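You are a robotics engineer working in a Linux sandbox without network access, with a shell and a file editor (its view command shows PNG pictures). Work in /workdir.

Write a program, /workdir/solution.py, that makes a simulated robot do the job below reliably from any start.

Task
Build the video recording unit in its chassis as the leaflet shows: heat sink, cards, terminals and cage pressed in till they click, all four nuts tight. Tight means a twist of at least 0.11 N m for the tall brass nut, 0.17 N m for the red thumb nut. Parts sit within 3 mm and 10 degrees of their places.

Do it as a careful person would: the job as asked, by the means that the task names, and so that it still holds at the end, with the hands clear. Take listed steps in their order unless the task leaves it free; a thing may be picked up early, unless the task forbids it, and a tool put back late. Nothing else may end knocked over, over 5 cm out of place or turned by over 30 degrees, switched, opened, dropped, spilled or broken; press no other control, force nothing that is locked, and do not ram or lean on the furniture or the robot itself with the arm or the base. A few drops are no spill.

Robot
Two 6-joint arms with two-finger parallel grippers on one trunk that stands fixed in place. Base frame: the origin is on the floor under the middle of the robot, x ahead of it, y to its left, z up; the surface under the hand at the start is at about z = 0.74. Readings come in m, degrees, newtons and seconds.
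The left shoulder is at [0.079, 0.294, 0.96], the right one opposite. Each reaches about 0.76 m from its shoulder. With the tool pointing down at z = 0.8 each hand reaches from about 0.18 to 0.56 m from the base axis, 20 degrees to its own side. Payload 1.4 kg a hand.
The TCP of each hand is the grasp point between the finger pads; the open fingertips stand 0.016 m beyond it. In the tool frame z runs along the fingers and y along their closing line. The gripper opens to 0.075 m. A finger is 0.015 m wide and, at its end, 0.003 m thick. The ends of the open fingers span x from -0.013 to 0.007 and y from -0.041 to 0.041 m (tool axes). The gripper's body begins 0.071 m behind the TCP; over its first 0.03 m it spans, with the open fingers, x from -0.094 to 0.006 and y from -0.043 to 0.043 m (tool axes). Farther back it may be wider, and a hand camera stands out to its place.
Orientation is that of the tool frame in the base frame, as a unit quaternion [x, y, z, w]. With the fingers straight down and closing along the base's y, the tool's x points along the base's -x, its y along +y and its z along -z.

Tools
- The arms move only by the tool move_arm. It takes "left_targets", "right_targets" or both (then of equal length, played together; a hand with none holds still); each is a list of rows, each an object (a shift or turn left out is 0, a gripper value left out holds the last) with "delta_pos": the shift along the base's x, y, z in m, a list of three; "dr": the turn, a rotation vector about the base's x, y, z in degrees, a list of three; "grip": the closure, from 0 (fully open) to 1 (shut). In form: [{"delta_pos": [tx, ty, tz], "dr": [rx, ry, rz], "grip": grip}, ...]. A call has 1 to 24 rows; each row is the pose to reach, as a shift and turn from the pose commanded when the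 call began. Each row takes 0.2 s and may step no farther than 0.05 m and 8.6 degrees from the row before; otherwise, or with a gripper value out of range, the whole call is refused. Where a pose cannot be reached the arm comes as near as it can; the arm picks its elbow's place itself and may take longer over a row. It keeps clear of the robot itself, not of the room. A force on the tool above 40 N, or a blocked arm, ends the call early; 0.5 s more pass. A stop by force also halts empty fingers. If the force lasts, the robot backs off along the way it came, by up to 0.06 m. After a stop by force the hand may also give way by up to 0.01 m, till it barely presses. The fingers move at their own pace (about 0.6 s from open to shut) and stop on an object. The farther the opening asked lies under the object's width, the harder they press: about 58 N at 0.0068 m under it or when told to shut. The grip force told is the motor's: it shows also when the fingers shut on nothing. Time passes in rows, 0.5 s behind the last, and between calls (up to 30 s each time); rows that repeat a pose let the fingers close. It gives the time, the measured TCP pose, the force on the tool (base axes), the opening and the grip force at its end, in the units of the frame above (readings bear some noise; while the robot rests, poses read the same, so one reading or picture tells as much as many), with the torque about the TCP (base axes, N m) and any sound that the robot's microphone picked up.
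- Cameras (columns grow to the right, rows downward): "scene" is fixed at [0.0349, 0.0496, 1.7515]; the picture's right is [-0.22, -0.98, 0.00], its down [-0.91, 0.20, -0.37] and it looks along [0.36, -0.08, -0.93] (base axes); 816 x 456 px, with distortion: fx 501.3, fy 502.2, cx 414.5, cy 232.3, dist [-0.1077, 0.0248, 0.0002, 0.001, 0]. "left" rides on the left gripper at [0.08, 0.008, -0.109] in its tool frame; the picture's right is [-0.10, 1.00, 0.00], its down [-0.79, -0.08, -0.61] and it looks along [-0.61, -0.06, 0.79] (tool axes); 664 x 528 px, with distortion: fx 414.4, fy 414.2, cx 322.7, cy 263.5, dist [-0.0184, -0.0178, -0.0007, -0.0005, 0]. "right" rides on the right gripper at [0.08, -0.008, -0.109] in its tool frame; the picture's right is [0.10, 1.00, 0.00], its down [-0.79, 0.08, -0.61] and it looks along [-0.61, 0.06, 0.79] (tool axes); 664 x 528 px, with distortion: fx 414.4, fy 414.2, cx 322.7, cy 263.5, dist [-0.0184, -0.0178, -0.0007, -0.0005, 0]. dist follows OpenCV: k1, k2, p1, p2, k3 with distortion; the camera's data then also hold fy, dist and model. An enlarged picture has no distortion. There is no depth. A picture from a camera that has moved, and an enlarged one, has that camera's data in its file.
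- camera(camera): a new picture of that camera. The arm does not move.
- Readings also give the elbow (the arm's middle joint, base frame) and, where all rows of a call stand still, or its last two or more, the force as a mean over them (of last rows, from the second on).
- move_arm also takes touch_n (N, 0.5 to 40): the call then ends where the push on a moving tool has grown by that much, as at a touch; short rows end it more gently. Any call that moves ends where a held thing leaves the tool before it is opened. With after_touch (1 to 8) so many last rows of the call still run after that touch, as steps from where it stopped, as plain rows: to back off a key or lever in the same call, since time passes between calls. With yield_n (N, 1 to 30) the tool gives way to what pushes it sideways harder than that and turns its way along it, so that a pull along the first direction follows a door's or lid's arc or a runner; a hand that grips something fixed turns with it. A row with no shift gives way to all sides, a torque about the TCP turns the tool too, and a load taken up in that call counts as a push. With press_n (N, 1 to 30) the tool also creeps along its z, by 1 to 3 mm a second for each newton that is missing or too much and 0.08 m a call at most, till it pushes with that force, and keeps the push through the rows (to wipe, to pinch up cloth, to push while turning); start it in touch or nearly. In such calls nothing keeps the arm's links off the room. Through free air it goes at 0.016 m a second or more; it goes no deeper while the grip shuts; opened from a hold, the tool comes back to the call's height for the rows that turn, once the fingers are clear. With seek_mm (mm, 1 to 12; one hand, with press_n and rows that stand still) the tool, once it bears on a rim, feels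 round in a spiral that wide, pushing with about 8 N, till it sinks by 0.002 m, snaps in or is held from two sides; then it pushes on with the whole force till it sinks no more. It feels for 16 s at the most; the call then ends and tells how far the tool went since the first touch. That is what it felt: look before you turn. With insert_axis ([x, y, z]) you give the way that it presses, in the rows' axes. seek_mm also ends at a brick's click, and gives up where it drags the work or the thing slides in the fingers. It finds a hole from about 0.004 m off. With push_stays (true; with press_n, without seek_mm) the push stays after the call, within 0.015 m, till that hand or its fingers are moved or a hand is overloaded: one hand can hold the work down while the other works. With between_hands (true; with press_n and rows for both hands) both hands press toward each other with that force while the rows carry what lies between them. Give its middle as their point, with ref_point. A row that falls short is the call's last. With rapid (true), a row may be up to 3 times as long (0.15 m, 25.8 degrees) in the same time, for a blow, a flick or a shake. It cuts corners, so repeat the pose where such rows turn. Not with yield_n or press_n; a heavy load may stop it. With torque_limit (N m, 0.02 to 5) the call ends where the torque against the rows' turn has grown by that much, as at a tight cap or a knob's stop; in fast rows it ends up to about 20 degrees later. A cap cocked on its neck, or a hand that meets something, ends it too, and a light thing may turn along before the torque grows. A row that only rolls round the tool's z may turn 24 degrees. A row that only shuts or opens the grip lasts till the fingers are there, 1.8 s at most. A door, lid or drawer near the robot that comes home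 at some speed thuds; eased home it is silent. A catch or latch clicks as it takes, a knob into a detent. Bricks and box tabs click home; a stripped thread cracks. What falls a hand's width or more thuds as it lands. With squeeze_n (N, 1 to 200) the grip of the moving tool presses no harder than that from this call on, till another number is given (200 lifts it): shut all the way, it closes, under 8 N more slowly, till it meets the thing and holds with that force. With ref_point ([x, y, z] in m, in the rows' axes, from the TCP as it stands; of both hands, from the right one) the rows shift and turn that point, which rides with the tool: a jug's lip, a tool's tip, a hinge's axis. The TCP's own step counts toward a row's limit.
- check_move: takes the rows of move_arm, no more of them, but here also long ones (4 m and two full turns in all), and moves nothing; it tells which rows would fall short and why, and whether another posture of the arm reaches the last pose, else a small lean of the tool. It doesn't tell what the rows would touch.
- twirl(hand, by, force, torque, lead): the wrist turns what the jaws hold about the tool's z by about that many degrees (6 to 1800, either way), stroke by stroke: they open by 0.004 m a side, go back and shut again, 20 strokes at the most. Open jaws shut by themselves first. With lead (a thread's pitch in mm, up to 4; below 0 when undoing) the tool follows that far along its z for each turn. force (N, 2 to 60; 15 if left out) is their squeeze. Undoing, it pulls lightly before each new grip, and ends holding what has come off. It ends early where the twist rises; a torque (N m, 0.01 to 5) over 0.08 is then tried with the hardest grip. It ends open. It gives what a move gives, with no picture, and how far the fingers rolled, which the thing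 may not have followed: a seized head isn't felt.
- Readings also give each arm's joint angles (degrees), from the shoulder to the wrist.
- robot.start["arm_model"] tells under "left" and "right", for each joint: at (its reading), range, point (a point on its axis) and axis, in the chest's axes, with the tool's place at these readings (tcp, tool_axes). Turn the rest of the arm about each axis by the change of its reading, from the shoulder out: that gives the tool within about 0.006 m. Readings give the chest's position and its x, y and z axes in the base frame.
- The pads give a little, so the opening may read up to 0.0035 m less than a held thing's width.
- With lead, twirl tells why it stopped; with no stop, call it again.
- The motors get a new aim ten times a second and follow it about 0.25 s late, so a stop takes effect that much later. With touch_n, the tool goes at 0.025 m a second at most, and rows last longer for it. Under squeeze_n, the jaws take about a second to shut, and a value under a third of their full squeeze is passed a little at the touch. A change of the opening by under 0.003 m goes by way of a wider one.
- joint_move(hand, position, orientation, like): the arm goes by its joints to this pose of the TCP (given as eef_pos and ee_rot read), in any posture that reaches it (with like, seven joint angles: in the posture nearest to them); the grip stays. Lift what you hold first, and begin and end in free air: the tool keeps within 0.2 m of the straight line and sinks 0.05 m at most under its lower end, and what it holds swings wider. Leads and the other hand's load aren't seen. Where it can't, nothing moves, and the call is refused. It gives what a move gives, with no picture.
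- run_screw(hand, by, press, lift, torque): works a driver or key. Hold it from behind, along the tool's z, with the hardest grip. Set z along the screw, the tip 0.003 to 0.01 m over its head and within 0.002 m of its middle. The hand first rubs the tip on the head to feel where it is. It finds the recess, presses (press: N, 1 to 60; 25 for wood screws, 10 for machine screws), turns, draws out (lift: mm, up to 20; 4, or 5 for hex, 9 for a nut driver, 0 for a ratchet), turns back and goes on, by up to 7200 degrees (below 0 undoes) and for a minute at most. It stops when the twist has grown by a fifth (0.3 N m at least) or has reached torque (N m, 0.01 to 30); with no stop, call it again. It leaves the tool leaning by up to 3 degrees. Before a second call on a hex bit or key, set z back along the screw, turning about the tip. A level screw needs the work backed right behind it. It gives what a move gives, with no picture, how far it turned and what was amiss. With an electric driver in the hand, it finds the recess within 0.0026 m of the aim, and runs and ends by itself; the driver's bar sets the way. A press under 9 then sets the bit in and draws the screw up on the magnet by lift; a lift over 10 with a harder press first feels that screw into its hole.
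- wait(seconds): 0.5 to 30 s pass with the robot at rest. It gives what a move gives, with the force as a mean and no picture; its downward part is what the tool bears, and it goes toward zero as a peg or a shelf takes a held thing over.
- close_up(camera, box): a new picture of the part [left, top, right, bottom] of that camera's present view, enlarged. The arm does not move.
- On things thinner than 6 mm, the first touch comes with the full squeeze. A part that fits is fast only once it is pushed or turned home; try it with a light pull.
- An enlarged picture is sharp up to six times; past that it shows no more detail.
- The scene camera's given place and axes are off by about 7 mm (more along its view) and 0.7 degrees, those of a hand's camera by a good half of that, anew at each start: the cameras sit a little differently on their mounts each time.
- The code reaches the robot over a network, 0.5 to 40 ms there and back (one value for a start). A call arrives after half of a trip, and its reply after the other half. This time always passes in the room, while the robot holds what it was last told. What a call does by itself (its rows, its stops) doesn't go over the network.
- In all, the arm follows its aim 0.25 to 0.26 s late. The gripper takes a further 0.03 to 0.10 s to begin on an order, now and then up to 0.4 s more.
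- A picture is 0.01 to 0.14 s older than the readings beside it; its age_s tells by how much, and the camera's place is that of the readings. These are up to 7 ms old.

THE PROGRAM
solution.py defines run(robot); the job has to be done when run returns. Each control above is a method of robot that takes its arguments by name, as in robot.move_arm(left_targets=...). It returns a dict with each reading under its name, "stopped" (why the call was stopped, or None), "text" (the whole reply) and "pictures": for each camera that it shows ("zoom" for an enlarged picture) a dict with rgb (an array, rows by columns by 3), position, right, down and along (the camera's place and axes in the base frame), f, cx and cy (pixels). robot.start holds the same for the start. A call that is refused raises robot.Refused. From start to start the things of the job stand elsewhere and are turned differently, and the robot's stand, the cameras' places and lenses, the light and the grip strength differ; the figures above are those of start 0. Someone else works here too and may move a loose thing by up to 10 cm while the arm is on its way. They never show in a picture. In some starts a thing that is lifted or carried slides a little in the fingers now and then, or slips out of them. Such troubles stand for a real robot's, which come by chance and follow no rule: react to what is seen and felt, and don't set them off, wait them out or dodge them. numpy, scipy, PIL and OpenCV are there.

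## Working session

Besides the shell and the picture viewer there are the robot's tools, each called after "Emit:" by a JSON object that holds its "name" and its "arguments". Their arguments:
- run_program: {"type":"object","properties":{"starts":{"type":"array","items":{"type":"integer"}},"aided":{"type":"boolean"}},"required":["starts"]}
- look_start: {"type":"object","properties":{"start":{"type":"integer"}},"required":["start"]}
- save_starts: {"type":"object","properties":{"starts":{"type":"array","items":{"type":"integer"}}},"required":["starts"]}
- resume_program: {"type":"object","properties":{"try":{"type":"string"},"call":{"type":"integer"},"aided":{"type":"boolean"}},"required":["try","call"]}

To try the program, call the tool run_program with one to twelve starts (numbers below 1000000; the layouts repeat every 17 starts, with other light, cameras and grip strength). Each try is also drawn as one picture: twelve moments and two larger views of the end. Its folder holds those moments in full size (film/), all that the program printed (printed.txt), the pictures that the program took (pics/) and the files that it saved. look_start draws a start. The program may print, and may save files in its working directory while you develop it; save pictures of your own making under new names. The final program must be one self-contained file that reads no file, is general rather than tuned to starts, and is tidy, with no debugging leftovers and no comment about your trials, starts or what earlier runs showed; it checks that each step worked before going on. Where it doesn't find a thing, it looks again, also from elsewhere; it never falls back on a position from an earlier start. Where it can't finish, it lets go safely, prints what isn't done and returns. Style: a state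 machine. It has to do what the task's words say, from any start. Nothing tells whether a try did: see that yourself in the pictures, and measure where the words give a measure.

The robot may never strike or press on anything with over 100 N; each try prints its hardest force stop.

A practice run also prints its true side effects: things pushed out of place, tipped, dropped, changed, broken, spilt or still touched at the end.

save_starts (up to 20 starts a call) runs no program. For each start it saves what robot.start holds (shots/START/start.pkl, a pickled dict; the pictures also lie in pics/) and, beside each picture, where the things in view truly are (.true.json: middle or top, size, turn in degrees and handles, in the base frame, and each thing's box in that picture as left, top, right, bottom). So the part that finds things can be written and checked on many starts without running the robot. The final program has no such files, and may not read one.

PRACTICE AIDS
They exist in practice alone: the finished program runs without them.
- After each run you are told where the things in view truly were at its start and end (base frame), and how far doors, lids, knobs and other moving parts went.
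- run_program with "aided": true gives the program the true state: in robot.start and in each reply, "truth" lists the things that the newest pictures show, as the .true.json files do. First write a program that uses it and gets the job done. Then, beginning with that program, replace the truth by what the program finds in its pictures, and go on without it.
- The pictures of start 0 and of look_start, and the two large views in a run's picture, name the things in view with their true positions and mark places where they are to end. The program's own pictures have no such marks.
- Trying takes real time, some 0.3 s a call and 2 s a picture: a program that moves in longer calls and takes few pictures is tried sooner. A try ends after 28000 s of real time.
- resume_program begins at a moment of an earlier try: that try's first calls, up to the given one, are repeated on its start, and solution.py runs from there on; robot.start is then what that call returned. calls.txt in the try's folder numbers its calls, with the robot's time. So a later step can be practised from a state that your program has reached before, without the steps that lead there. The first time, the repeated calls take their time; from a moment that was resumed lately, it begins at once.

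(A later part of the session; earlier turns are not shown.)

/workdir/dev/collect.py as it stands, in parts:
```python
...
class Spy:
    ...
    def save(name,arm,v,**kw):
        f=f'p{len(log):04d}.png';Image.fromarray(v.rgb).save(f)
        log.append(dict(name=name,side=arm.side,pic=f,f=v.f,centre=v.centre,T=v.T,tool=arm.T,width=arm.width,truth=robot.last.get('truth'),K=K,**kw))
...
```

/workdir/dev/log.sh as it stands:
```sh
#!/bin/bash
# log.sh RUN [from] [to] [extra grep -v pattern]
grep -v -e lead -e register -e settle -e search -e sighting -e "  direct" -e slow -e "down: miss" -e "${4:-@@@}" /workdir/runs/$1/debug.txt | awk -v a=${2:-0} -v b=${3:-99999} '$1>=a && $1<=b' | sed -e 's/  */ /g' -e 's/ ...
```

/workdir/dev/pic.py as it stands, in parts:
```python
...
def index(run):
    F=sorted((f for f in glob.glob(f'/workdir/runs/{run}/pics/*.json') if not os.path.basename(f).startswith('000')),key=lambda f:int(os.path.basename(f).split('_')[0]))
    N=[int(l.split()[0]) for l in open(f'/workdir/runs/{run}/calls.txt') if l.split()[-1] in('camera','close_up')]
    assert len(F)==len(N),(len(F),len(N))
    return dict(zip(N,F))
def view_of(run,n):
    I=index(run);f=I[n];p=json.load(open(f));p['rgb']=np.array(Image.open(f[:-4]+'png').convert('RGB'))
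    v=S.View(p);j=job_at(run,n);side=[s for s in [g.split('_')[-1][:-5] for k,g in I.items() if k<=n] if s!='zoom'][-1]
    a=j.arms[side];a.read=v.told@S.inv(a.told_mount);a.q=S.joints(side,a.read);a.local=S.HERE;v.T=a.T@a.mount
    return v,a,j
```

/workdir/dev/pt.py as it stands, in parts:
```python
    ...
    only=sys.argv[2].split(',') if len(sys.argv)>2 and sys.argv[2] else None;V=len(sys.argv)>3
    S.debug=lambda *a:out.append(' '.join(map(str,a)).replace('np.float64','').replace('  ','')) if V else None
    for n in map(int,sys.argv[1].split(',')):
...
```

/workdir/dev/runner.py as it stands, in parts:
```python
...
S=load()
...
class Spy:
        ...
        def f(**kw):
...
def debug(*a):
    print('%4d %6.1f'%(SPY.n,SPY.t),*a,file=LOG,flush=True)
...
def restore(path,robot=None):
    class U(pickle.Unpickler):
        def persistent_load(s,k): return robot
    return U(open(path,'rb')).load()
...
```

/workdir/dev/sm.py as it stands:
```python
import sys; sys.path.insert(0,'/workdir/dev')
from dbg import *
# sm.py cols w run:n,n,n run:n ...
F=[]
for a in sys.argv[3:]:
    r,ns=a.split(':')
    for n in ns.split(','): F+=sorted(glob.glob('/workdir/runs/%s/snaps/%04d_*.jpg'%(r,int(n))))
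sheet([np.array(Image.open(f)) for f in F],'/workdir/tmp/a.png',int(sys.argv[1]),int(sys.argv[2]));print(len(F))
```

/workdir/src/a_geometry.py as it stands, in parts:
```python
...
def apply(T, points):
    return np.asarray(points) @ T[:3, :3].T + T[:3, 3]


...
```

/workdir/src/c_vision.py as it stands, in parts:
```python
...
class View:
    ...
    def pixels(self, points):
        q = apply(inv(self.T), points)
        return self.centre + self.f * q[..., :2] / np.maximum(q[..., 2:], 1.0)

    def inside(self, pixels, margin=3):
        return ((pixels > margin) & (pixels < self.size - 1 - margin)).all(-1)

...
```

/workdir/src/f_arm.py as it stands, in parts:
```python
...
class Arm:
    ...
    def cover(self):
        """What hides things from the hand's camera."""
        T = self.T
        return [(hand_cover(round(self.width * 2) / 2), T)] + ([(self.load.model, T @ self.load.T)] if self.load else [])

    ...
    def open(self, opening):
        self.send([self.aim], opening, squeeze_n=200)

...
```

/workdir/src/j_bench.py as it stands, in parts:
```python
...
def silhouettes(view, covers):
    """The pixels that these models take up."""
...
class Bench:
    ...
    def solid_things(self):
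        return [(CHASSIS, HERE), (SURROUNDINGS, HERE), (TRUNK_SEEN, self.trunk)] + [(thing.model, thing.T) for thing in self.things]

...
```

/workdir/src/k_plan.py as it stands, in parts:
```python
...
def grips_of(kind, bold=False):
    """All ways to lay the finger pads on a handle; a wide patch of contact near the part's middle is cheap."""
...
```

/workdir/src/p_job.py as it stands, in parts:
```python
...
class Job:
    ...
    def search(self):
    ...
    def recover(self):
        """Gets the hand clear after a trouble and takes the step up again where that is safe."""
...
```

View /workdir/tmp/a.png

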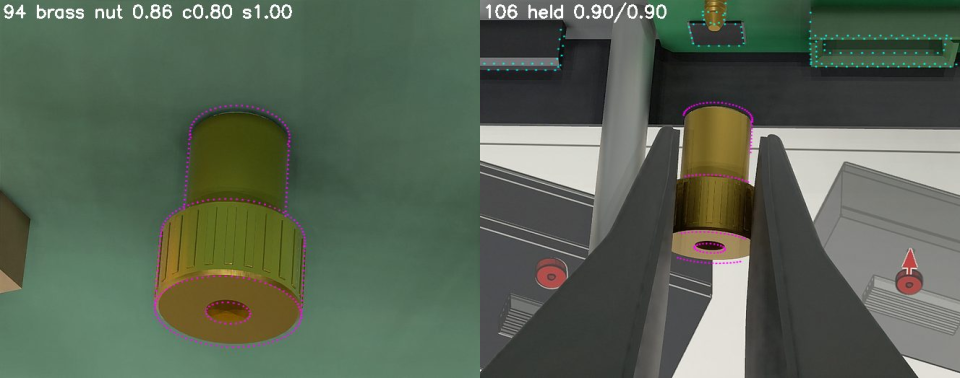

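```bash
cd /workdir && cat > tmp/q3.py <<'E'
import sys;sys.path.insert(0,'/workdir/dev')
from pic import *
np.set_printoptions(precision=1,suppress=True)
for run,n in (('027_start8',108),('027_start19',280),('027_start19',292)):
    F=sorted(glob.glob(f'/workdir/runs/{run}/states/*recover.pkl'));f=[f for f in F if int(os.path.basename(f)[:4])>=n][0]
    j=restore(f);m=j.now.move;G=S.inv(m.grip)
    print(run,f[-20:],'head in tool',S.apply(G,(0,0,13.5)),S.apply(G,(0,0,21.5)),'axis',G[:3,2]*100,'tool x in world',(m.start@m.pick)[:3,0]*100, m.start[:3,3])
for kind in ('brass nut','red nut'):
    g=S.grips_of(kind);G=np.array([S.inv(T) for T in g.poses]);c=S.HANDLES[kind][0][3]
    mid=np.array([S.apply(T,(0,0,np.mean(c))) for T in G])
    for lean in (0,33,54):
        k=np.flatnonzero((np.abs(np.degrees(np.arccos(-g.poses[:,2,2]))-lean)<.1)&(g.poses[:,1,1]>0))
        k=k[np.argsort(g.cost[k])][:12]
        print(kind,lean,[(int(np.sign(g.poses[i,2,0])),round(mid[i,0]),round(mid[i,2]),round(g.cost[i],1)) for i in k])
E
python tmp/q3.py | sed 's/np.float64//g'; grep -n "true" runs/027_start8/debug.txt | awk '$2>=90 && $2<=116' | cut -c1-110; grep -n -e "^FINGER" -A3 src/b_models.py | head -20; sed -n 1,20p runs/027_start8/printed.txt | cut -c1-300
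```

```text
027_start8 tes/0108_recover.pkl head in tool [-3.8  0.  15. ] [-8.2  0.   8.3] axis [-54.5   0.  -83.9] tool x in world [-41.  -73.1 -54.6] [-111.4  195.    -0.2]
027_start19 tes/0280_recover.pkl head in tool [ 0.2  0.  18.1] [-6.2  0.  13.4] axis [-80.9  -0.  -58.8] tool x in world [-54.5  24.9 -80.1] [128.8 219.9 -10.5]
027_start19 tes/0292_recover.pkl head in tool [ 0.2  0.  18.1] [-6.2  0.  13.4] axis [-80.9  -0.  -58.8] tool x in world [-54.6  25.1 -79.9] [129.5 219.5 -10.4]
brass nut 0 [(0, -3, 8, (1.0)), (0, -3, 10, (1.0)), (0, -3, 2, (1.0)), (0, -3, 5, (1.0)), (0, -3, -2, (1.0)), (0, -3, -7, (1.0)), (0, 0, 10, (1.0)), (0, 0, 2, (1.0)), (0, 0, 5, (1.0)), (0, 0, -2, (1.0)), (0, 0, -7, (1.0)), (0, 0, 8, (1.0))]
brass nut 33 [(1, -3, 7, (1.0)), (1, -3, 10, (1.0)), (1, -3, 2, (1.0)), (1, -3, 5, (1.0)), (1, -3, -2, (1.0)), (-1, -3, 7, (1.0)), (-1, -3, 2, (1.0)), (1, -3, -7, (1.0)), (-1, -3, 10, (1.0)), (-1, -3, 5, (1.0)), (-1, -3, -7, (1.0)), (-1, -3, -2, (1.0))]
brass nut 54 [(1, -3, 6, (1.0)), (1, -3, 9, (1.0)), (1, -3, 1, (1.0)), (1, -3, 4, (1.0)), (1, -3, -3, (1.0)), (-1, -3, 6, (1.0)), (-1, -3, 11, (1.0)), (1, -3, -8, (1.0)), (-1, -3, 9, (1.0)), (-1, -3, 4, (1.0)), (-1, -3, -3, (1.0)), (-1, -3, 1, (1.0))]
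red nut 0 [(0, -3, 8, (1.0)), (0, -3, 10, (1.0)), (0, -3, 2, (1.0)), (0, -3, 5, (1.0)), (0, -3, -2, (1.0)), (0, -3, -7, (1.0)), (0, 0, 10, (1.0)), (0, 0, 2, (1.0)), (0, 0, 5, (1.0)), (0, 0, -2, (1.0)), (0, 0, -7, (1.0)), (0, 0, 8, (1.0))]
red nut 33 [(1, -3, 7, (1.0)), (1, -3, 10, (1.0)), (1, -3, 2, (1.0)), (1, -3, 5, (1.0)), (1, -3, -2, (1.0)), (-1, -3, 7, (1.0)), (-1, -3, 2, (1.0)), (1, -3, -7, (1.0)), (-1, -3, 10, (1.0)), (-1, -3, 5, (1.0)), (-1, -3, -7, (1.0)), (-1, -3, -2, (1.0))]
red nut 54 [(1, -3, 6, (1.0)), (1, -3, 9, (1.0)), (1, -3, 1, (1.0)), (1, -3, 4, (1.0)), (1, -3, -3, (1.0)), (-1, -3, 6, (1.0)), (-1, -3, 11, (1.0)), (1, -3, -8, (1.0)), (-1, -3, 9, (1.0)), (-1, -3, 4, (1.0)), (-1, -3, -3, (1.0)), (-1, -3, 1, (1.0))]
72:  94  145.8      true [-186.0, 154.8, 11.0] yaw -154.0 tilt 0 [0.0, 22.0]
73:  94  145.8      true [-113.0, 194.8, 11.0] yaw -70.0 tilt 0 [0.0, 22.0]
81: 106  161.2      true [-186.0, 154.8, 11.0] yaw -154.0 tilt 0 [0.0, 22.0]
82: 106  161.2      true [30.0, -3.1, 52.0] yaw -125.0 tilt 1 [41.0, 63.0]
90: 115  176.4      true [-186.0, 154.8, 11.0] yaw -154.0 tilt 0 [0.0, 22.0]
91: 115  176.4      true [111.0, 21.8, -3.0] yaw 148.0 tilt 80 [-14.0, 9.0]
136:FINGER = ((16, -5.2, 2.8), (0.5, -18.7, 5.4), (-11, -31.5, 7.4), (-34, -60, 17), (-47, -94, 23.5), (-68, -94, 23.5))
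137:FINGER_FRONT, WIDEST = 6.0, 75.0
138-
139-
140-def finger_solids(width):
skipped ['brass nut', 'lid', 'red nut'] left ['red nut']
calls 1254 t 2108.6 pics 357
```

```bash
cd /workdir && W=140 bash dev/log.sh 027_start19 596 740 "UNSTEADY\|MOVED" | cut -c1-140 | head -48; echo ...;  W=140 bash dev/log.sh 027_start19 740 1010 "UNSTEADY\|MOVED" | grep -e plan -e TROUBLE -e "==" -e snap -e GIVE | cut -c1-140 | head -30; python dev/sm.py 3 380 027_start19:612,617,638,675,703,725
```

```text
 599 998.2 true [-35.0, 28.8, 51.0] yaw -90.0 tilt 1 [36.0, 65.0]
 599 998.2 held 0.79/0.81 e37/38 from anchor [1.2 -0.6 0.5 2.6 -0.2 0.6] 
 604 1002.7 true [-26.0, 27.8, 40.0] yaw -87.0 tilt 1 [26.0, 54.0]
 604 1002.7 held 0.76/0.76 e36/36 from anchor [0.6 -0.6 0.6 2.1 -1. 0.6] 
 606 1007.2 lowered to 1.1: [0.3 -1.6 5.6 -0.5 -0.2 0.] 
 609 1010.0 push 2: off [0.5 -0.9 3.5] turn [-0.3 0. 0.1] F [1. -0.2 2.3] w 3.1 
 611 1010.0 true [-28.0, 26.8, 32.0] yaw -87.0 tilt 1 [18.0, 46.0]
 611 1010.0 held 0.81/0.81 e35/35 from anchor [1.2 -0.6 0.4 2.5 -0.4 0.8] 
 611 1010.0 seen at [-1. -1.2 5.3 -0.2 0.2 -0.2]
 612 1015.4 wiggle: off [-2.7 -0.1 -0.4] turn [-0.2 0.1 -0.2] 
 613 1016.2 push 2: off [-2.8 -0.5 3.5] turn [-0.2 0.3 -0.2] F [-3.5 2.3 3.2] w 3.1 
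 615 1016.2 true [-29.0, 26.8, 31.0] yaw -87.0 tilt 1 [17.0, 45.0]
 615 1016.2 held 0.80/0.80 e36/36 from anchor [1.6 -0.6 0.3 2.5 -0.1 0.9] 
 615 1016.2 seen at [-1.3 0.4 4.8 -0.3 -0.3 -0.5]
 618 1019.9 push 6: off [-1.3 -0.9 2.3] turn [-0.5 -0. -0.3] F [4.3 -1.9 6.3] w 3.1 
 620 1021.7 push 9: off [-2. -0.4 0.5] turn [-0.1 0. -0.4] F [-1.2 1.6 9.] w 3.1 
 622 1023.5 push 12: off [-3.1 1. -2.2] turn [-0.1 0.3 -0.3] F [2. -0.7 11.8] w 3.1 
 623 1024.8 !! move_arm stopped in row 1 (left hand): the arm was blocked; the commanded pose is now the measured one
 624 1025.8 push 15: off [-2. -0.9 4.6] turn [-0.9 -0.5 -0.7] F [-6.5 4.2 0.2] w 3.1 
 624 1025.8 TROUBLE in press: the memory card does not click
 631 1031.4 true [-28.0, 24.8, 43.0] yaw -87.0 tilt 1 [28.0, 57.0]
 631 1031.4 held 0.73/0.79 e32/38 from anchor [0.2 -0.5 -0.3 2.3 -0.7 1.2] 
 633 1036.0 lowered to 1.1: [-1. -1.5 5.8 0. -0.5 -0.1] 
 635 1037.8 push 2: off [-1.2 -1.2 2.8] turn [0.1 -0.4 -0.1] F [2.5 -1.4 2.5] w 3.1 
 637 1037.8 true [-29.0, 25.8, 30.0] yaw -87.0 tilt 1 [16.0, 45.0]
 637 1037.8 held 0.81/0.81 e38/38 from anchor [1.3 -0.5 0.4 2.4 -0.1 1.] 
 637 1037.8 seen at [-0.8 -0.7 3.8 0.1 -0.4 -0.4]
 639 1040.5 push 6: off [-1.5 -0.7 1.] turn [-0.3 -0.3 -0.1] F [3.6 -1.2 7.3] w 3.1 
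 641 1042.3 push 9: off [-2.7 -0.4 -0.7] turn [-0. 0. -0.3] F [-0.5 0.2 9.1] w 3.1 
 643 1044.1 push 12: off [-3.3 0.4 -2.5] turn [0.3 0.3 -0.3] F [2.4 -1. 12.1] w 3.1 
 644 1045.4 !! move_arm stopped in row 1 (left hand): the arm was blocked; the commanded pose is now the measured one
 645 1046.4 push 15: off [-1.8 -1.6 4.3] turn [-0.6 -0.1 -0.7] F [-7.7 4.4 0.1] w 3.1 
 645 1046.4 TROUBLE in press: the memory card does not click
 652 1052.3 true [-34.0, 26.8, 38.0] yaw -87.0 tilt 1 [24.0, 52.0]
 652 1052.3 held 0.80/0.80 e38/38 from anchor [1.2 -0.6 0.5 2.2 -0.3 1.2] 
 657 1056.5 true [-28.0, 25.8, 45.0] yaw -87.0 tilt 1 [31.0, 59.0]
 657 1056.5 held 0.72/0.78 e37/37 from anchor [1. 0.1 0.6 -0.1 -1.2 -0.2] 
 662 1060.9 true [-33.0, 30.8, 37.0] yaw -90.0 tilt 1 [22.0, 51.0]
 662 1060.9 held 0.81/0.81 e38/38 from anchor [0.6 -0.6 0.4 2.3 -1.5 1.] 
 664 1066.2 lowered to 1.1: [2.3 -2.7 6.7 -0.7 -0.5 -0.2] 
 667 1069.1 push 2: off [0.5 -0.3 4.7] turn [-0.6 -0.2 -0.4] F [-1.9 1.6 1.7] w 3.1 
 669 1069.1 true [-25.0, 27.8, 33.0] yaw -88.0 tilt 1 [19.0, 47.0]
 669 1069.1 held 0.80/0.84 e38/42 from anchor [1.2 -0.6 0.4 2.4 -0.3 1.] 
 669 1069.1 seen at [2.1 -0.5 7.2 0.9 -0.3 -0.5]
 670 1074.3 wiggle: off [-4.9 3.1 -2.5] turn [0.1 0.8 -0.3] 
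 671 1075.0 push 2: off [-4.5 2.3 3.9] turn [-0.2 0.9 -0.3] F [-4.9 3.1 3.3] w 3.1 
 673 1075.0 true [-29.0, 25.8, 31.0] yaw -88.0 tilt 0 [17.0, 46.0]
 673 1075.0 held 0.72/0.72 e32/32 from anchor [0.9 0.1 0.8 -0.1 -0.7 -0.2] 
...
 753 1175.9 TROUBLE in lower: the memory card does not go in
 773 1199.7 TROUBLE in lower: the memory card does not go in
 794 1224.6 TROUBLE in lower: the memory card does not go in
 796 1228.9 plan 27.6 left w4 lean 45>43 onto memory card [-75. 168. 14.] > [-75. 168. 1.]
 812 1251.8 TROUBLE in lower: the memory card does not go in
 830 1274.2 TROUBLE in lower: the memory card does not go in
 832 1278.6 plan 27.6 left w4 lean 45>43 onto memory card [-75. 168. 14.] > [-75. 168. 1.]
 848 1301.1 TROUBLE in lower: the memory card does not go in
 866 1326.1 TROUBLE in lower: the memory card does not go in
 884 1347.5 TROUBLE in lower: the memory card does not go in
 888 1354.2 plan 27.0 left w4 lean 42>40 onto memory card [-75. 168. 14.] > [-75. 168. 1.]
 906 1379.7 TROUBLE in lower: the memory card does not go in
 924 1402.0 TROUBLE in lower: the memory card does not go in
 928 1408.1 plan 27.6 left w4 lean 45>43 onto memory card [-75. 168. 14.] > [-75. 168. 1.]
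 944 1431.9 TROUBLE in lower: the memory card does not go in
 970 1462.9 TROUBLE in lower: the memory card does not go in
 991 1487.8 TROUBLE in lower: the memory card does not go in
 995 1494.3 plan 27.6 left w4 lean 45>43 onto memory card [-75. 168. 14.] > [-75. 168. 1.]
1010 1514.6 TROUBLE in lower: the memory card does not go in
1
```

View /workdir/tmp/a.png

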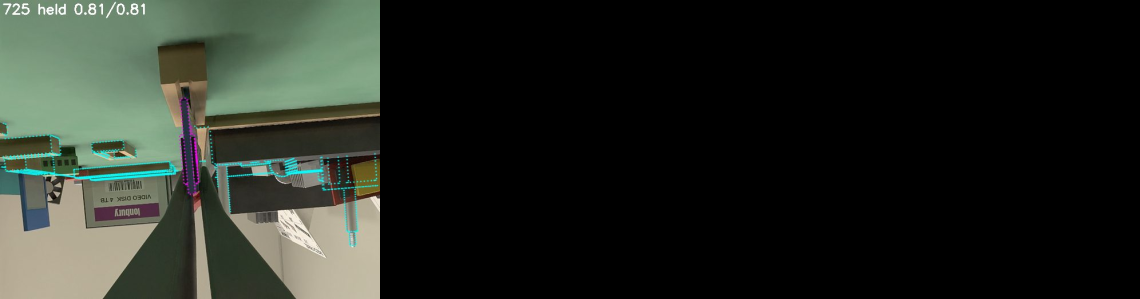

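```bash
cd /workdir && cat > tmp/q2.py <<'E'
import glob,re,collections,numpy as np
np.set_printoptions(precision=1,suppress=True,linewidth=200)
D=collections.defaultdict(list)
for f in sorted(glob.glob('runs/027_start*/debug.txt')):
    kind=None;seen=False
    for l in open(f):
        m=re.search(r' == ([a-z ]+) \[',l)
        if m: kind=m[1]
        m=re.search(r'closed: width ([\d.]+) of ([\d.]+)',l)
        if m: w=float(m[2]);seen=0
        m=re.search(r'held .* from anchor \[(.*)\](.*)',l)
        if m:
            seen+=1
            if seen<=3: D[kind,w].append(list(map(float,m[1].split()))+['SLID' in m[2]])
for k,v in sorted(D.items()):
    v=np.array(v);print(k,len(v),'rms',np.sqrt((v[:,:6]**2).mean(0)),'max',np.abs(v[:,:6]).max(0),'slid',int(v[:,6].sum()))
E
python tmp/q2.py; sed -n 1,276p src/c_vision.py | grep -n -A62 "^def fit"
```

```text
('board', 8.4) 9 rms [0.9 0.1 0.8 0.8 0.7 0.4] max [1.3 0.1 1.1 1.5 1.1 0.8] slid 0
('board', 12.0) 16 rms [0.7 0.1 0.4 0.3 0.4 0.2] max [1.5 0.1 1.1 1.  1.4 0.4] slid 0
('board', 18.0) 13 rms [0.9 0.1 0.4 0.7 0.9 0.4] max [2.9 0.2 1.2 2.5 3.2 1.4] slid 1
('brass nut', 16.0) 55 rms [0.5 0.1 0.4 0.3 1.3 0.2] max [1.5 0.2 1.5 1.  9.2 0.5] slid 1
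('cage', 3.8) 31 rms [0.7 0.1 0.5 0.2 1.4 0.2] max [1.4 0.1 1.1 0.5 5.6 0.4] slid 0
('coin cell', 3.2) 32 rms [0.5 0.1 0.4 0.4 0.8 0.3] max [1.2 0.3 1.6 1.  2.7 0.7] slid 2
('disk', 15.0) 65 rms [0.9 0.3 1.1 0.4 0.6 0.5] max [2.1 0.7 2.4 1.4 1.4 1. ] slid 0
('fan', 10.0) 1 rms [0.1 0.2 0.2 0.9 0.4 0.1] max [0.1 0.2 0.2 0.9 0.4 0.1] slid 0
('fan', 40.0) 24 rms [0.6 0.1 0.4 0.2 1.3 0.4] max [1.3 0.2 0.9 0.6 3.9 0.8] slid 0
('filter', 3.0) 33 rms [0.5 0.2 0.4 0.4 1.3 0.6] max [1.3 0.4 0.8 0.7 4.5 1. ] slid 0
('filter', 40.0) 9 rms [0.9 0.  0.3 0.3 2.2 0.3] max [1.8 0.1 0.5 0.5 4.3 0.6] slid 0
('heat sink', 32.0) 28 rms [1.2 0.1 1.  0.2 0.4 0.2] max [4.1 0.2 3.1 0.4 1.1 0.7] slid 2
('lid', 28.0) 44 rms [0.8 0.3 2.  0.5 1.7 0.3] max [2.  2.  8.9 2.2 9.1 0.8] slid 4
('memory card', 4.4) 36 rms [0.8 0.2 0.4 1.  0.8 0.5] max [1.7 0.6 0.9 2.6 1.9 1.4] slid 0
('power card', 10.0) 15 rms [0.9 0.1 0.7 0.5 0.3 0.3] max [3.  0.2 2.6 1.1 0.6 0.7] slid 1
('power card', 32.0) 6 rms [0.5 0.2 0.5 0.8 0.4 0.5] max [0.7 0.3 0.8 1.3 0.8 0.9] slid 0
('power card', 42.0) 30 rms [0.4 0.2 0.3 0.9 0.9 1. ] max [0.7 0.4 0.6 2.4 2.1 2.2] slid 0
('red nut', 24.0) 41 rms [0.7 0.2 0.6 1.  1.6 1. ] max [1.6 0.6 1.8 2.7 4.9 3.9] slid 0
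('terminal', 10.0) 14 rms [1.2 0.2 1.  0.5 1.  0.3] max [2.5 0.4 2.2 0.9 1.7 0.5] slid 0
('terminal', 18.0) 2 rms [0.2 0.3 0.1 2.  0.7 1.4] max [0.2 0.3 0.1 2.  0.7 1.5] slid 0
('terminal', 24.0) 61 rms [0.9 0.1 0.7 0.2 1.4 0.3] max [1.8 0.2 1.4 0.6 2.8 0.8] slid 0
205:def fit(model, views, T, prior, blurs=(2.0, 1.0, 0.5, 0.25), covers=(), about=None, anchor=None, most=600):
206-    """Pulls a model onto the edges in the views, from far (blurs, in mm) to near.
207-
208-    prior is the information on the pose anchor (T if none), for shifts of and turns about the point about.
209-    Edges may show a little outside or inside their places, so in each view the model may seem farther or nearer.
210-    """
211-    anchor = T if anchor is None else anchor
212-    local = model.middle if about is None else apply(inv(T), about)
213-    result, farther = Fit(T, info=prior), np.zeros(len(views))
214-    for blur in blurs:
215-        groups = []
216-        for k, view in enumerate(views):
217-            p, t = seen_edges(model, T, view, covers, most)
218-            if len(p) > 3:
219-                ray = (apply(T, p.mean(0)) - view.T[:3, 3]) * EDGE_BIAS / max(np.linalg.norm(p.std(0)), 6)
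220-                world = apply(T, p) + farther[k] * ray
221-                pixels, normals = image_normals(view, world, t @ T[:3, :3].T)
222-                sigma = max(blur * view.f / np.median(apply(inv(view.T), world)[:, 2]), 0.7)
223-                groups.append((k, ray, p, pixels, normals, sigma, view.crossings(pixels, normals, 3 * sigma)))
224-        if not groups:
225-            return Fit(T, info=prior)
226-        for _ in range(5):
227-            centre, found = apply(T, local), []
228-            H = block_diag(prior, np.eye(len(views)))
229-            b = -H @ np.r_[centre - apply(anchor, local), spin_of(T[:3, :3] @ anchor[:3, :3].T), farther]
230-            for k, ray, p, pixels, normals, sigma, (offsets, strengths) in groups:
231-                world = apply(T, p) + farther[k] * ray
232-                now = ((views[k].pixels(world) - pixels) * normals).sum(1)
233-                way, weight = nearest_crossing(offsets, strengths, now, sigma)
234-                J = pixel_rates(views[k], world, normals, centre + farther[k] * ray)
235-                J = np.c_[J, np.outer(J[:, :3] @ ray, np.arange(len(views)) == k)]
236-                w = weight / (1.5 * sigma) ** 2 * min(1.0, 150 / len(p))
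237-                H += J.T @ (J * w[:, None])
238-                b += J.T @ (w * way)
239-                found.append((strengths * np.exp(-0.5 * ((offsets - now[:, None]) / (1.3 * sigma)) ** 2)).max(1))
240-            step = 1.3 * np.linalg.solve(H, b)
241-            T, farther = shifted(turned(T, step[3:6], centre), step[:3]), farther + step[6:]
242-        shares = np.concatenate([uncrowded(pixels, 2 * sigma) for _, _, _, pixels, _, sigma, _ in groups])
243-        info = H[:6, :6] - H[:6, 6:] @ np.linalg.solve(H[6:, 6:], H[6:, :6])
244-        result = Fit(T, float(np.average(np.concatenate(found), weights=shares)), len(shares), info, info - prior)
245-    return result
246-
247-
248-def evidence(model, found, view, covers):
249-    """How much speaks for a fit: its score, weighed by the length of the edges that it explains."""
250-    points = apply(found.T, seen_edges(model, found.T, view, covers, 2000)[0])
251-    cell = max(1.5, model.radius / 30) * view.f / np.linalg.norm(apply(found.T, model.middle) - view.T[:3, 3])
252-    return len(np.unique(np.round(view.pixels(points) / cell), axis=0)) * (found.score - 0.3)
253-
254-
255-def slide(model, view, poses, reach, cell, covers=(), most=250):
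256-    """Slides each pose across the picture by up to reach mm, in steps of about cell mm: [(score, pose)], best first."""
257-    depth = np.linalg.norm(apply(poses[0], model.middle) - view.T[:3, 3])
258-    level = int(np.clip(np.round(np.log2(cell * view.f / depth)), 0, 4))
259-    scale = 2 ** level
260-    r = int(np.ceil(reach * view.f / depth / scale))
261-    planes = np.pad(view.edge_planes(level), ((0, 0), (r + 1, r + 1), (r + 1, r + 1)))
262-    windows = np.lib.stride_tricks.sliding_window_view(planes, (2 * r + 1, 2 * r + 1), (1, 2))
263-    results = []
264-    for T in poses:
265-        p, t = seen_edges(model, T, view, covers, most)
266-        if len(p) < 12:
267-            continue
```

```bash
cd /workdir && cat > tmp/q4.py <<'E'
import glob,re,collections,numpy as np
D=collections.defaultdict(list)
for f in sorted(glob.glob('runs/02[67]_start*/debug.txt')):
    kind=None;run=f.split('/')[1].replace('_start','.')[1:]
    for l in open(f):
        m=re.search(r' == ([a-z ]+) \[',l)
        if m: kind=m[1];done=False
        m=re.search(r'plan [\d.]+ (\w)\w+ w(\d+) lean \d+>(\d+) onto',l)
        if m: p=(int(m[3]),m[1]+m[2])
        m=re.search(r'push (\d+):.*snap',l)
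        if m and not done: D[kind].append((p[0],p[1],int(m[1])));done=True
        if 'was blocked' in l: D[kind].append((p[0],p[1],'BLK'+run))
for k,v in D.items(): print(k,' '.join('%d/%s/%s'%x for x in sorted(set(v),key=lambda x:x[0])))
E
python tmp/q4.py
```

```text
heat sink 6/l32/2 15/l32/2 18/l32/2 18/r32/2 21/l32/2 24/r32/2 27/l32/2 30/l32/2 30/r32/2 33/l32/6 33/l32/2 36/l32/2 42/l32/BLK26.4 51/l32/BLK26.2
power card 21/l10/15 27/l10/12 27/l10/15 30/r10/15 30/l10/12 39/r10/BLK26.2 39/r10/15 48/l42/15 54/l42/12 57/l42/12 57/l42/15
memory card 18/l4/15 18/l4/18 21/l4/18 21/l4/15 24/r4/18 24/l4/15 24/l4/18 27/r4/18 27/l4/18 30/l4/18 33/l4/18 33/l4/15 36/l4/18 36/l4/15 57/l4/BLK27.19
terminal 12/l10/6 12/l10/2 15/l10/6 18/l10/2 21/l10/2 27/r24/6 27/l10/2 30/l10/2 30/r24/6 30/l24/2 30/r24/2 33/r24/6 33/l24/6 36/r24/6 36/l24/6 36/l24/15 36/l24/BLK27.18 36/r24/2 36/l24/2 39/r24/6 39/l24/6 39/r24/2 39/l24/2 39/r24/BLK26.2 42/l24/12 42/r24/BLK26.2 42/l24/6 54/r24/BLK26.2 54/l24/6 57/l10/2 57/l24/6
cage 3/l4/6 6/r4/6 9/r4/2 12/r4/6 15/r4/2 15/l4/6 18/r4/6 21/r4/9 21/l4/6 21/r4/6 24/r4/2 27/r4/6 33/r4/2 36/r4/6
```

```bash
cd /workdir && grep -e "lead fan" -e "search " -e "rummage fan" -e "located" runs/027_start30/debug.txt | awk '$1<=745' | cut -c1-150 | head -50; grep -n -e "TRUNK" src/b_models.py; python - <<'E'
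from PIL import Image
a=Image.open('/workdir/runs/027_start30/pics/000_scene.png').convert('RGB');a.crop((200,200,700,456)).resize((1000,512),Image.LANCZOS).save('/workdir/tmp/a.png')
E
```

```text
  14   21.6 search left gains [252, 224] missing ['board', 'power card', 'fan', 'heat sink', 'terminal', 'brass nut', 'red nut']
  17   28.6   lead fan at [-248.  328.    8.]: 0.42 c0.41 s1.00
  18   28.6   lead fan at [-220.  198.    8.]: 0.49 c0.38 s1.00
  24   28.6 search left gains [225, 209] missing ['board', 'power card', 'fan', 'terminal', 'red nut']
  29   42.6 search left gains [127, 157] missing ['board', 'fan', 'red nut']
  32   48.3 search left gains [75, 94] missing ['board', 'fan']
  35   51.5 search left gains [75, 114] missing ['fan']
  37   59.7 search left gains [57, 54] missing ['fan']
  39   63.6 search left gains [49, 48] missing ['fan']
  42   67.7 search left gains [29, 44] missing ['fan']
  45   70.3   lead fan at [  10. -115.    8.]: 0.38 c0.11 s0.72
  45   70.3 search left gains [24, 56] missing ['fan']
  47   73.6 search left gains [23, 42] missing ['fan']
  49   78.8 search left gains [18, 32] missing ['fan']
  51   82.8 search right gains [11, 32] missing ['fan']
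  62  100.2 search right gains [6, 38] missing ['fan']
 517  913.8 search left gains [42, 42] missing ['fan']
 520  919.8 search left gains [27, 29] missing ['fan']
 523  924.3   located 0.83 c0.78 s0.83 at [-272.2   35.5   -0.7] up [ 0.28  0.96 -0.03]
 549  969.8 search left gains [250, 254] missing ['power card', 'fan']
 692 1149.5 search left gains [214, 250] missing ['fan']
 694 1154.6 search left gains [174, 166] missing ['fan']
 697 1159.5 search left gains [156, 173] missing ['fan']
 699 1163.3 search left gains [80, 83] missing ['fan']
 701 1165.8 search left gains [48, 53] missing ['fan']
 704 1169.1 search left gains [32, 46] missing ['fan']
 707 1172.3 search left gains [30, 55] missing ['fan']
 709 1175.5 search right gains [13, 20] missing ['fan']
 713 1184.3   rummage fan at [78. 42. 41.]: 0.47 c0.19 s0.68
 714 1184.3   rummage fan at [75. 12. 41.]: 0.47 c0.19 s0.70
 715 1184.3   rummage fan at [50. 28. 41.]: 0.50 c0.41 s0.93
 716 1184.3   rummage fan at [52. 58. 41.]: 0.50 c0.50 s0.21
 717 1184.3   rummage fan at [ 60. -12.  41.]: 0.54 c0.54 s0.78
 718 1184.3   rummage fan at [35.  2. 41.]: 0.46 c0.76 s0.77
 719 1184.3   rummage fan at [ 58. -42.  41.]: 0.42 c0.36 s0.72
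 720 1184.3   rummage fan at [18. 25. 41.]: 0.42 c0.71 s0.80
 721 1184.3   rummage fan at [10. 52. 41.]: 0.32 c0.07 s0.54
 722 1184.3   rummage fan at [ 70. -75.  41.]: 0.41 c0.19 s0.89
 723 1184.3   rummage fan at [ 42. -68.  41.]: 0.67 c0.72 s0.69
 723 1184.3   slow search 8.5
 723 1184.3 search right gains [38, 42] missing []
 726 1195.2 search right gains [36, 37] missing []
 730 1201.4   located 0.75 c0.00 s0.00 at [ 66.7 -55.8 -16.9] up [-0.03  0.    1.  ]
 733 1207.9 search right gains [147, 166] missing ['fan']
 736 1212.1   lead fan at [  18. -118.    8.]: 0.83 c0.56 s0.63
108:TRUNK = Model([box((-200, 145), (-380, 380), (500, 841), "trunk")]
110:TRUNK_EDGE = (165.0, 862.0)
111:TRUNK_SEEN = Model([box((-200, TRUNK_EDGE[0]), (-360, 360), (700, TRUNK_EDGE[1]), "trunk")])
```

View /workdir/tmp/a.png

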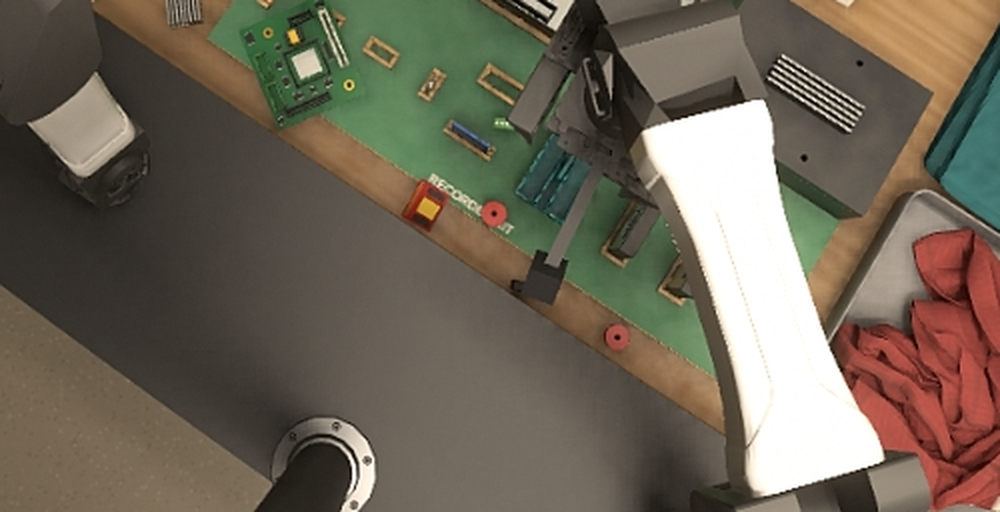

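```bash
cd /workdir && cat > tmp/q5.py <<'E'
import sys;sys.path.insert(0,'/workdir/dev')
from pic import *
run='027_start30';I=index(run);P=np.array([-280,-59,-5.]);ims=[]
for n,f in I.items():
    if 'zoom' in f or not (n<65 or 515<n<552 or 690<n<712): continue
    v,a,j=view_of(run,n);p=v.pixels(P)
    if not v.inside(p[None],0)[0] or (P-v.T[:3,3])@v.T[:3,2]<0: continue
    b=j.bench;taken=S.silhouettes(v,[*a.cover(),(S.OFF_TABLE,S.HERE),*b.solid_things()])
    im=v.rgb.copy();im[taken]=(im[taken]*0.6+np.array([100,0,0])).astype(np.uint8);cv2.circle(im,tuple(p.astype(int)),40,(255,255,0),1)
    cv2.putText(im,'%d eye %s'%(n,S.apply(a.kit,v.T[:3,3]).round()),(4,24),0,.8,(255,255,255),2);ims.append(cv2.resize(im,(398,317)))
print(len(ims));ims=ims[:9]
while len(ims)%3: ims.append(0*ims[0])
Image.fromarray(np.vstack([np.hstack(ims[k:k+3]) for k in range(0,len(ims),3)])).save('tmp/a.png')
E
python tmp/q5.py
```

```text
19
```

View /workdir/tmp/a.png

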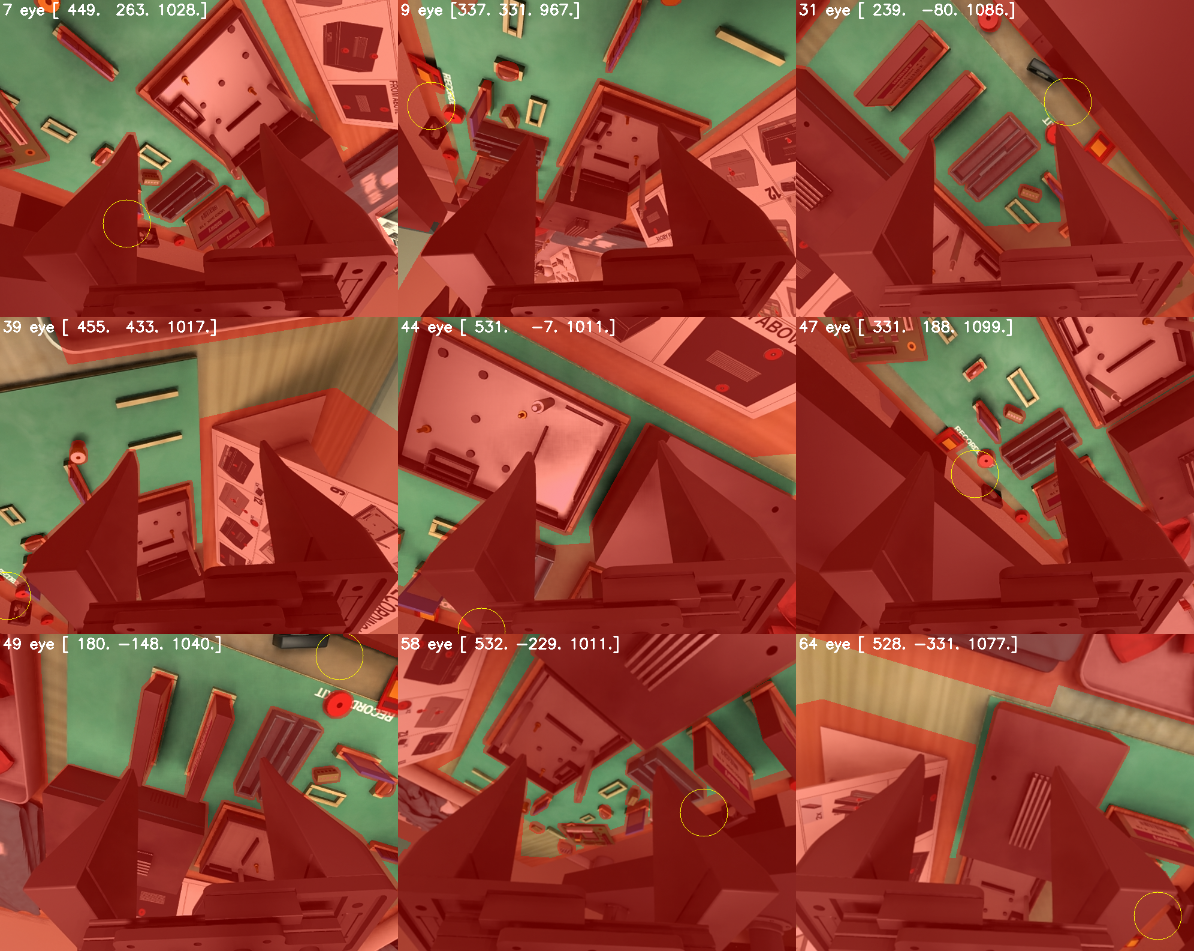

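```bash
cd /workdir && W=150 bash dev/log.sh 027_start15 55 100 "UNSTEADY\|MOVED\|push" | cut -c1-150 | head -14; echo; W=150 bash dev/log.sh 027_start16 50 75 "UNSTEADY\|MOVED\|push" | cut -c1-150 | head -10; echo; grep -h "left the tool" runs/02[67]_start*/debug.txt | wc -l;  for f in runs/02[67]_start*/debug.txt; do awk -v f=${f:5:12} '/ == /{k=$4} /closed: width/{c=$1} /left the tool/{printf "%s %s +%d; ", f,k,$1-c}' $f; done; echo; n=$(grep "== fan" runs/026_start13/debug.txt | awk '{print $1}'); W=150 bash dev/log.sh 026_start13 $n $((n+110)) "UNSTEADY\|MOVED\|push" | cut -c1-150 | head -24
```

```text
 61 90.9 at grip: miss [1.6 -0.3 1.] 0.3 force [2.1 -0.4 0.8]
 62 92.2 closed: width 11.3 of 12.0 squeeze 47.5 miss [0.8 -0.6 -0.8]
 65 98.4 !! move_arm stopped in row 15 (left hand): the held thing left the tool; the commanded pose is now the measured one
 66 99.4 TROUBLE in carry: the arm was stopped on its way
 72 104.5 plan 19.9 left w12 lean 13>12 onto ground [-73. 245. 22.] > [-220. 348. -10.]
 75 110.6 true [-74.0, 245.8, 22.0] yaw 115.0 tilt 15 [-4.0, 48.0]
 75 110.6 seen 0.72 c0.77 s0.89 moved 0.8 0.2
 75 110.6 plan 19.3 left w12 lean 13>12 onto ground [-74. 245. 21.] > [-225. 348. -10.]
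 77 110.6 true [-74.0, 245.8, 22.0] yaw 115.0 tilt 15 [-4.0, 48.0]
 77 110.6 seen 0.72 c0.77 s0.89 moved 0.0 0.1
 80 117.0 at grip: miss [0.1 -0.5 -0.1] 0.1 force [-0.3 -0.4 1.5]
 81 118.3 closed: width 10.9 of 12.0 squeeze 50.5 miss [0. -0.1 -0.3]
 87 126.8 true [-224.0, 348.8, 9.0] yaw 0.0 tilt 2 [-1.0, 18.0]
 87 126.8 held 0.60/0.60 e251/251 from anchor [0.9 0. 1.1 1. -1.4 -0.3] 

 50 88.3 true [32.0, 229.8, 15.0] yaw -90.0 tilt 0 [8.0, 23.0]
 50 88.3 seen 0.57 c0.61 s0.83 moved 11.5 2.0
 52 95.0 at grip: miss [-0.4 0.4 -0.8] 0.2 force [-0.2 0.3 1.4]
 53 95.9 closed: width 7.2 of 8.4 squeeze 54.5 miss [-0. -0.1 -0.1]
 56 99.2 !! move_arm stopped in row 1 (left hand): the held thing left the tool; the commanded pose is now the measured one
 57 100.3 TROUBLE in carry: the arm was stopped on its way
 64 107.5 plan 19.4 left w8 lean 30>30 onto seat [30. 225. 8.] > [10. 35. 10.]
 68 114.1 true [27.0, 230.8, 15.0] yaw -90.0 tilt 0 [8.0, 23.0]
 68 114.1 seen 0.42 c0.42 s0.86 moved 20.6 9.8
 72 120.1 plan 12.0 left w8 lean 30>30 onto seat [28. 230. 16.] > [10. 35. 10.]

7
026_start6/d lid +4; 027_start15/ board +3; 027_start16/ board +3; 027_start30/ fan +4; 027_start30/ fan +5; 027_start8/d brass +8; 027_start9/d red +195; 
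 826 1256.9 == fan [-48. 40. 6.]
 826 1256.9 plan 8.9 right w40 lean 3>3 onto ground [-279. -110. 10.] > [-215. 61. -0.]
 830 1267.7 true [-280.0, -109.2, 10.0] yaw 109.0 tilt 0 [-10.0, 30.0]
 830 1267.7 seen 0.02 c0.85 s0.82 moved 34.8 75.6
 838 1289.5 true [-280.0, -109.2, 10.0] yaw 109.0 tilt 0 [-10.0, 30.0]
 841 1293.1 true [-280.0, -109.2, 10.0] yaw 109.0 tilt 0 [-10.0, 30.0]
 841 1293.1 located 0.71 c0.85 s1.00 at [-281. -108. -10.2] up [-0.02 0.02 1.]
 841 1293.1 plan 8.3 right w40 lean 4>3 onto ground [-281. -108. 10.] > [-233. -97. -0.]
 842 1299.2 !! move_arm right hand out of reach, approached as far as the arm can: row 10 (row 10: the arm would meet the robot's body; short by 0.014
 843 1300.2 TROUBLE in approach: the arm was stopped on its way
 845 1302.2 plan 9.9 right w40 lean 7>6 onto ground [-281. -108. 10.] > [-176. -17. -0.]
 848 1306.4 true [-280.0, -109.2, 10.0] yaw 109.0 tilt 0 [-10.0, 30.0]
 848 1306.4 seen 0.01 c0.89 s1.00 moved 0.3 0.3
 854 1325.8 !! move_arm right hand out of reach, approached as far as the arm can: row 15 (row 15: the arm would meet the robot's body; short by 0.006
 855 1326.8 TROUBLE in locate: the arm was stopped on its way
 860 1339.4 true [-280.0, -109.2, 10.0] yaw 109.0 tilt 0 [-10.0, 30.0]
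 863 1342.4 true [-280.0, -109.2, 10.0] yaw 109.0 tilt 0 [-10.0, 30.0]
 863 1342.4 located 0.65 c0.83 s1.00 at [-286.6 -90.1 11.3] up [-0. 1. -0.01]
 863 1342.4 plan 13.5 right w40 lean 9>9 onto ground [-280. -109. 11.] > [-133. -21. -0.]
 866 1350.0 true [-280.0, -109.2, 10.0] yaw 109.0 tilt 0 [-10.0, 30.0]
 866 1350.0 seen 0.02 c0.89 s1.00 moved 0.6 0.3
 874 1366.6 true [-280.0, -109.2, 10.0] yaw 109.0 tilt 0 [-10.0, 30.0]
 877 1369.1 true [-280.0, -109.2, 10.0] yaw 109.0 tilt 0 [-10.0, 30.0]
 877 1369.1 located 0.36 c0.77 s1.00 at [-297.6 -103.1 -28.] up [0.04 0.1 0.99]
```

```bash
cd /workdir && awk '$1>=562 && $1<=592' runs/027_start18/debug.txt | grep -v register | cut -c1-190 | head -24; echo; W=150 bash dev/log.sh 027_start9 1195 1250 "true" | cut -c1-190 | head -22; echo; W=150 bash dev/log.sh 027_start8 622 645 "push" | cut -c1-150 | head -12
```

```text
 562  827.2    settle [ 0.9  0.  -0.8] 0.4
 563  828.5   at grip: miss [ 0.6 -0.1 -0.3] 0.3 force [0.2 0.5 0.1]
 564  829.5   closed: width 2.7 of 3.8 squeeze 54.4 miss [0.2 0.1 0. ]
 566  831.9    settle [-0.4 -0.3 -1.2] 0.1
 570  838.0      true [-7.0, -52.2, 126.0] yaw 91.0 tilt 3 [104.0, 149.0]
 570  838.0   held 0.63/0.63 e175/175 from anchor [ 0.1  0.1 -0.   0.2  0.1  0.1] 
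 573  846.0    settle [ -5.5  -1.1 -52.2] 2.8
 574  847.4   !! move_arm stopped in row 5 (right hand): the force on the tool passed its limit at 40 N (the readings are from after the stop); the commanded pose is now the me
 575  848.4 UNSTEADY right [ 0.1  0.1 -0.2  0.1  0.1  0. ] [-0.5  1.6  0.2  0.1  0.   0.1]
 576  849.5 TROUBLE in align: the arm was stopped
 578  851.9    settle [ 1.6 -0.2 -1.4] 0.6
 582  854.9      true [-5.0, -55.2, 127.0] yaw 91.0 tilt 3 [104.0, 150.0]
 582  854.9   held 0.64/0.64 e163/163 from anchor [-1.4  0.  -0.7  0.2  5.4  0.2] 
 585  861.6    settle [2.6 0.6 4.2] 0.6
 586  862.6    settle [1.3 0.5 1.7] 0.4
 588  862.6      true [-3.0, -59.2, 41.0] yaw 90.0 tilt 0 [21.0, 61.0]
 588  862.6   held 0.61/0.61 e146/146 from anchor [-1.2  0.  -1.1  0.1  5.6  0.1] 
 590  866.9   lowered to 3.0: [ 0.7 -0.9  7.5 -0.1 -0.2 -0.2] 
 592  868.6    push 2: off [-0.5 -0.6 -2.9] turn [ 0.   0.1 -0.1] F [1.  0.5 2.6] w 2.7 

1196 1976.3 UNSTEADY right [-0.2 0.1 -0.1 0.1 0. -0.] [0.7 -1.6 -0.5 0. 0.1 -0.1]
1199 1981.7 UNSTEADY right [0.1 -0.6 -1. -1.8 -0.7 -0.1] [9.1 5.4 15.1 1.3 -3.1 -0.2]
1200 1982.8 stroke 1781 twist -0.02 off [2.6 -1.3 8.2 -0.8 -1. -0.6] sq 43.6 
1202 1988.4 TROUBLE in turn_nut: the fingers did not close on the nut
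1208 1993.2 seated 0.79 c0.79 s0.86 n288 off [-0.8 0.5 1.5 0.6 0.5 0.]
1208 1993.2 stroke right 71.25 lean 48
1210 1998.5 UNSTEADY right [0. -0. -0.1 -0.1 0.1 -0.1] [0.7 0.6 1.2 0.1 -0.2 0.1]
1219 2006.4 at grip: miss [-0.6 0.3 -1.6] 0.2 force [2. -0.1 0.7]
1231 2020.3 first twists [0.06 0.08 0.03 0.09 0.09 0.12 0. -0.04] w 22.6 sq 39.7
1235 2028.5 UNSTEADY right [0.1 -0.4 0.8 -1. -0.3 -0.1] [1.2 0.7 1. 0.1 -0.6 -0.]
1236 2029.5 stroke 1852 twist -0.08 off [2.4 -1.8 5.6 -0.2 -0.3 -0.1] sq 43.1 
1245 2042.0 !! move_arm stopped in row 2 (right hand): the held thing left the tool; the commanded pose is now the measured one
1246 2043.1 test 1924 twists [-0.05 0.04 -0.03 0.02 -0.08] sq 7.3 
1247 2044.0 after slip [-0.7 -0.3 -0.4 -0.3 0.1 0.3]
1250 2051.6 UNSTEADY right [-0. -0.3 0.3 -0.4 -0.1 -0.1] [1. 0.2 1.8 0.1 -0.4 0.1]

 624 956.2 true [-40.0, 145.8, 9.0] yaw 162.0 tilt 0 [0.0, 19.0]
 624 956.2 true [-192.0, 194.8, 9.0] yaw 168.0 tilt 0 [0.0, 19.0]
 624 956.2 seen 0.88 c0.84 s1.00 moved 0.7 0.1
 632 966.4 at grip: miss [1.6 -0.4 3.1] 0.3 force [1.6 -1.2 -1.3]
 632 966.4 TROUBLE in grip: the fingers did not get round the part
 634 968.6 plan 22.8 left w24 lean 39>39 onto seat [-40. 145. 9.] > [46. 57. 12.]
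 637 999.6 true [-40.0, 145.8, 9.0] yaw 162.0 tilt 0 [0.0, 19.0]
 637 999.6 true [-192.0, 194.8, 9.0] yaw 168.0 tilt 0 [0.0, 19.0]
 637 999.6 seen 0.88 c0.82 s1.00 moved 0.1 0.2
 642 1005.5 at grip: miss [-0.4 0.3 0.6] 0.2 force [1.5 0. 0.7]
 643 1006.4 closed: width 22.7 of 24.0 squeeze 55.4 miss [0.1 -0.4 0.6]
```

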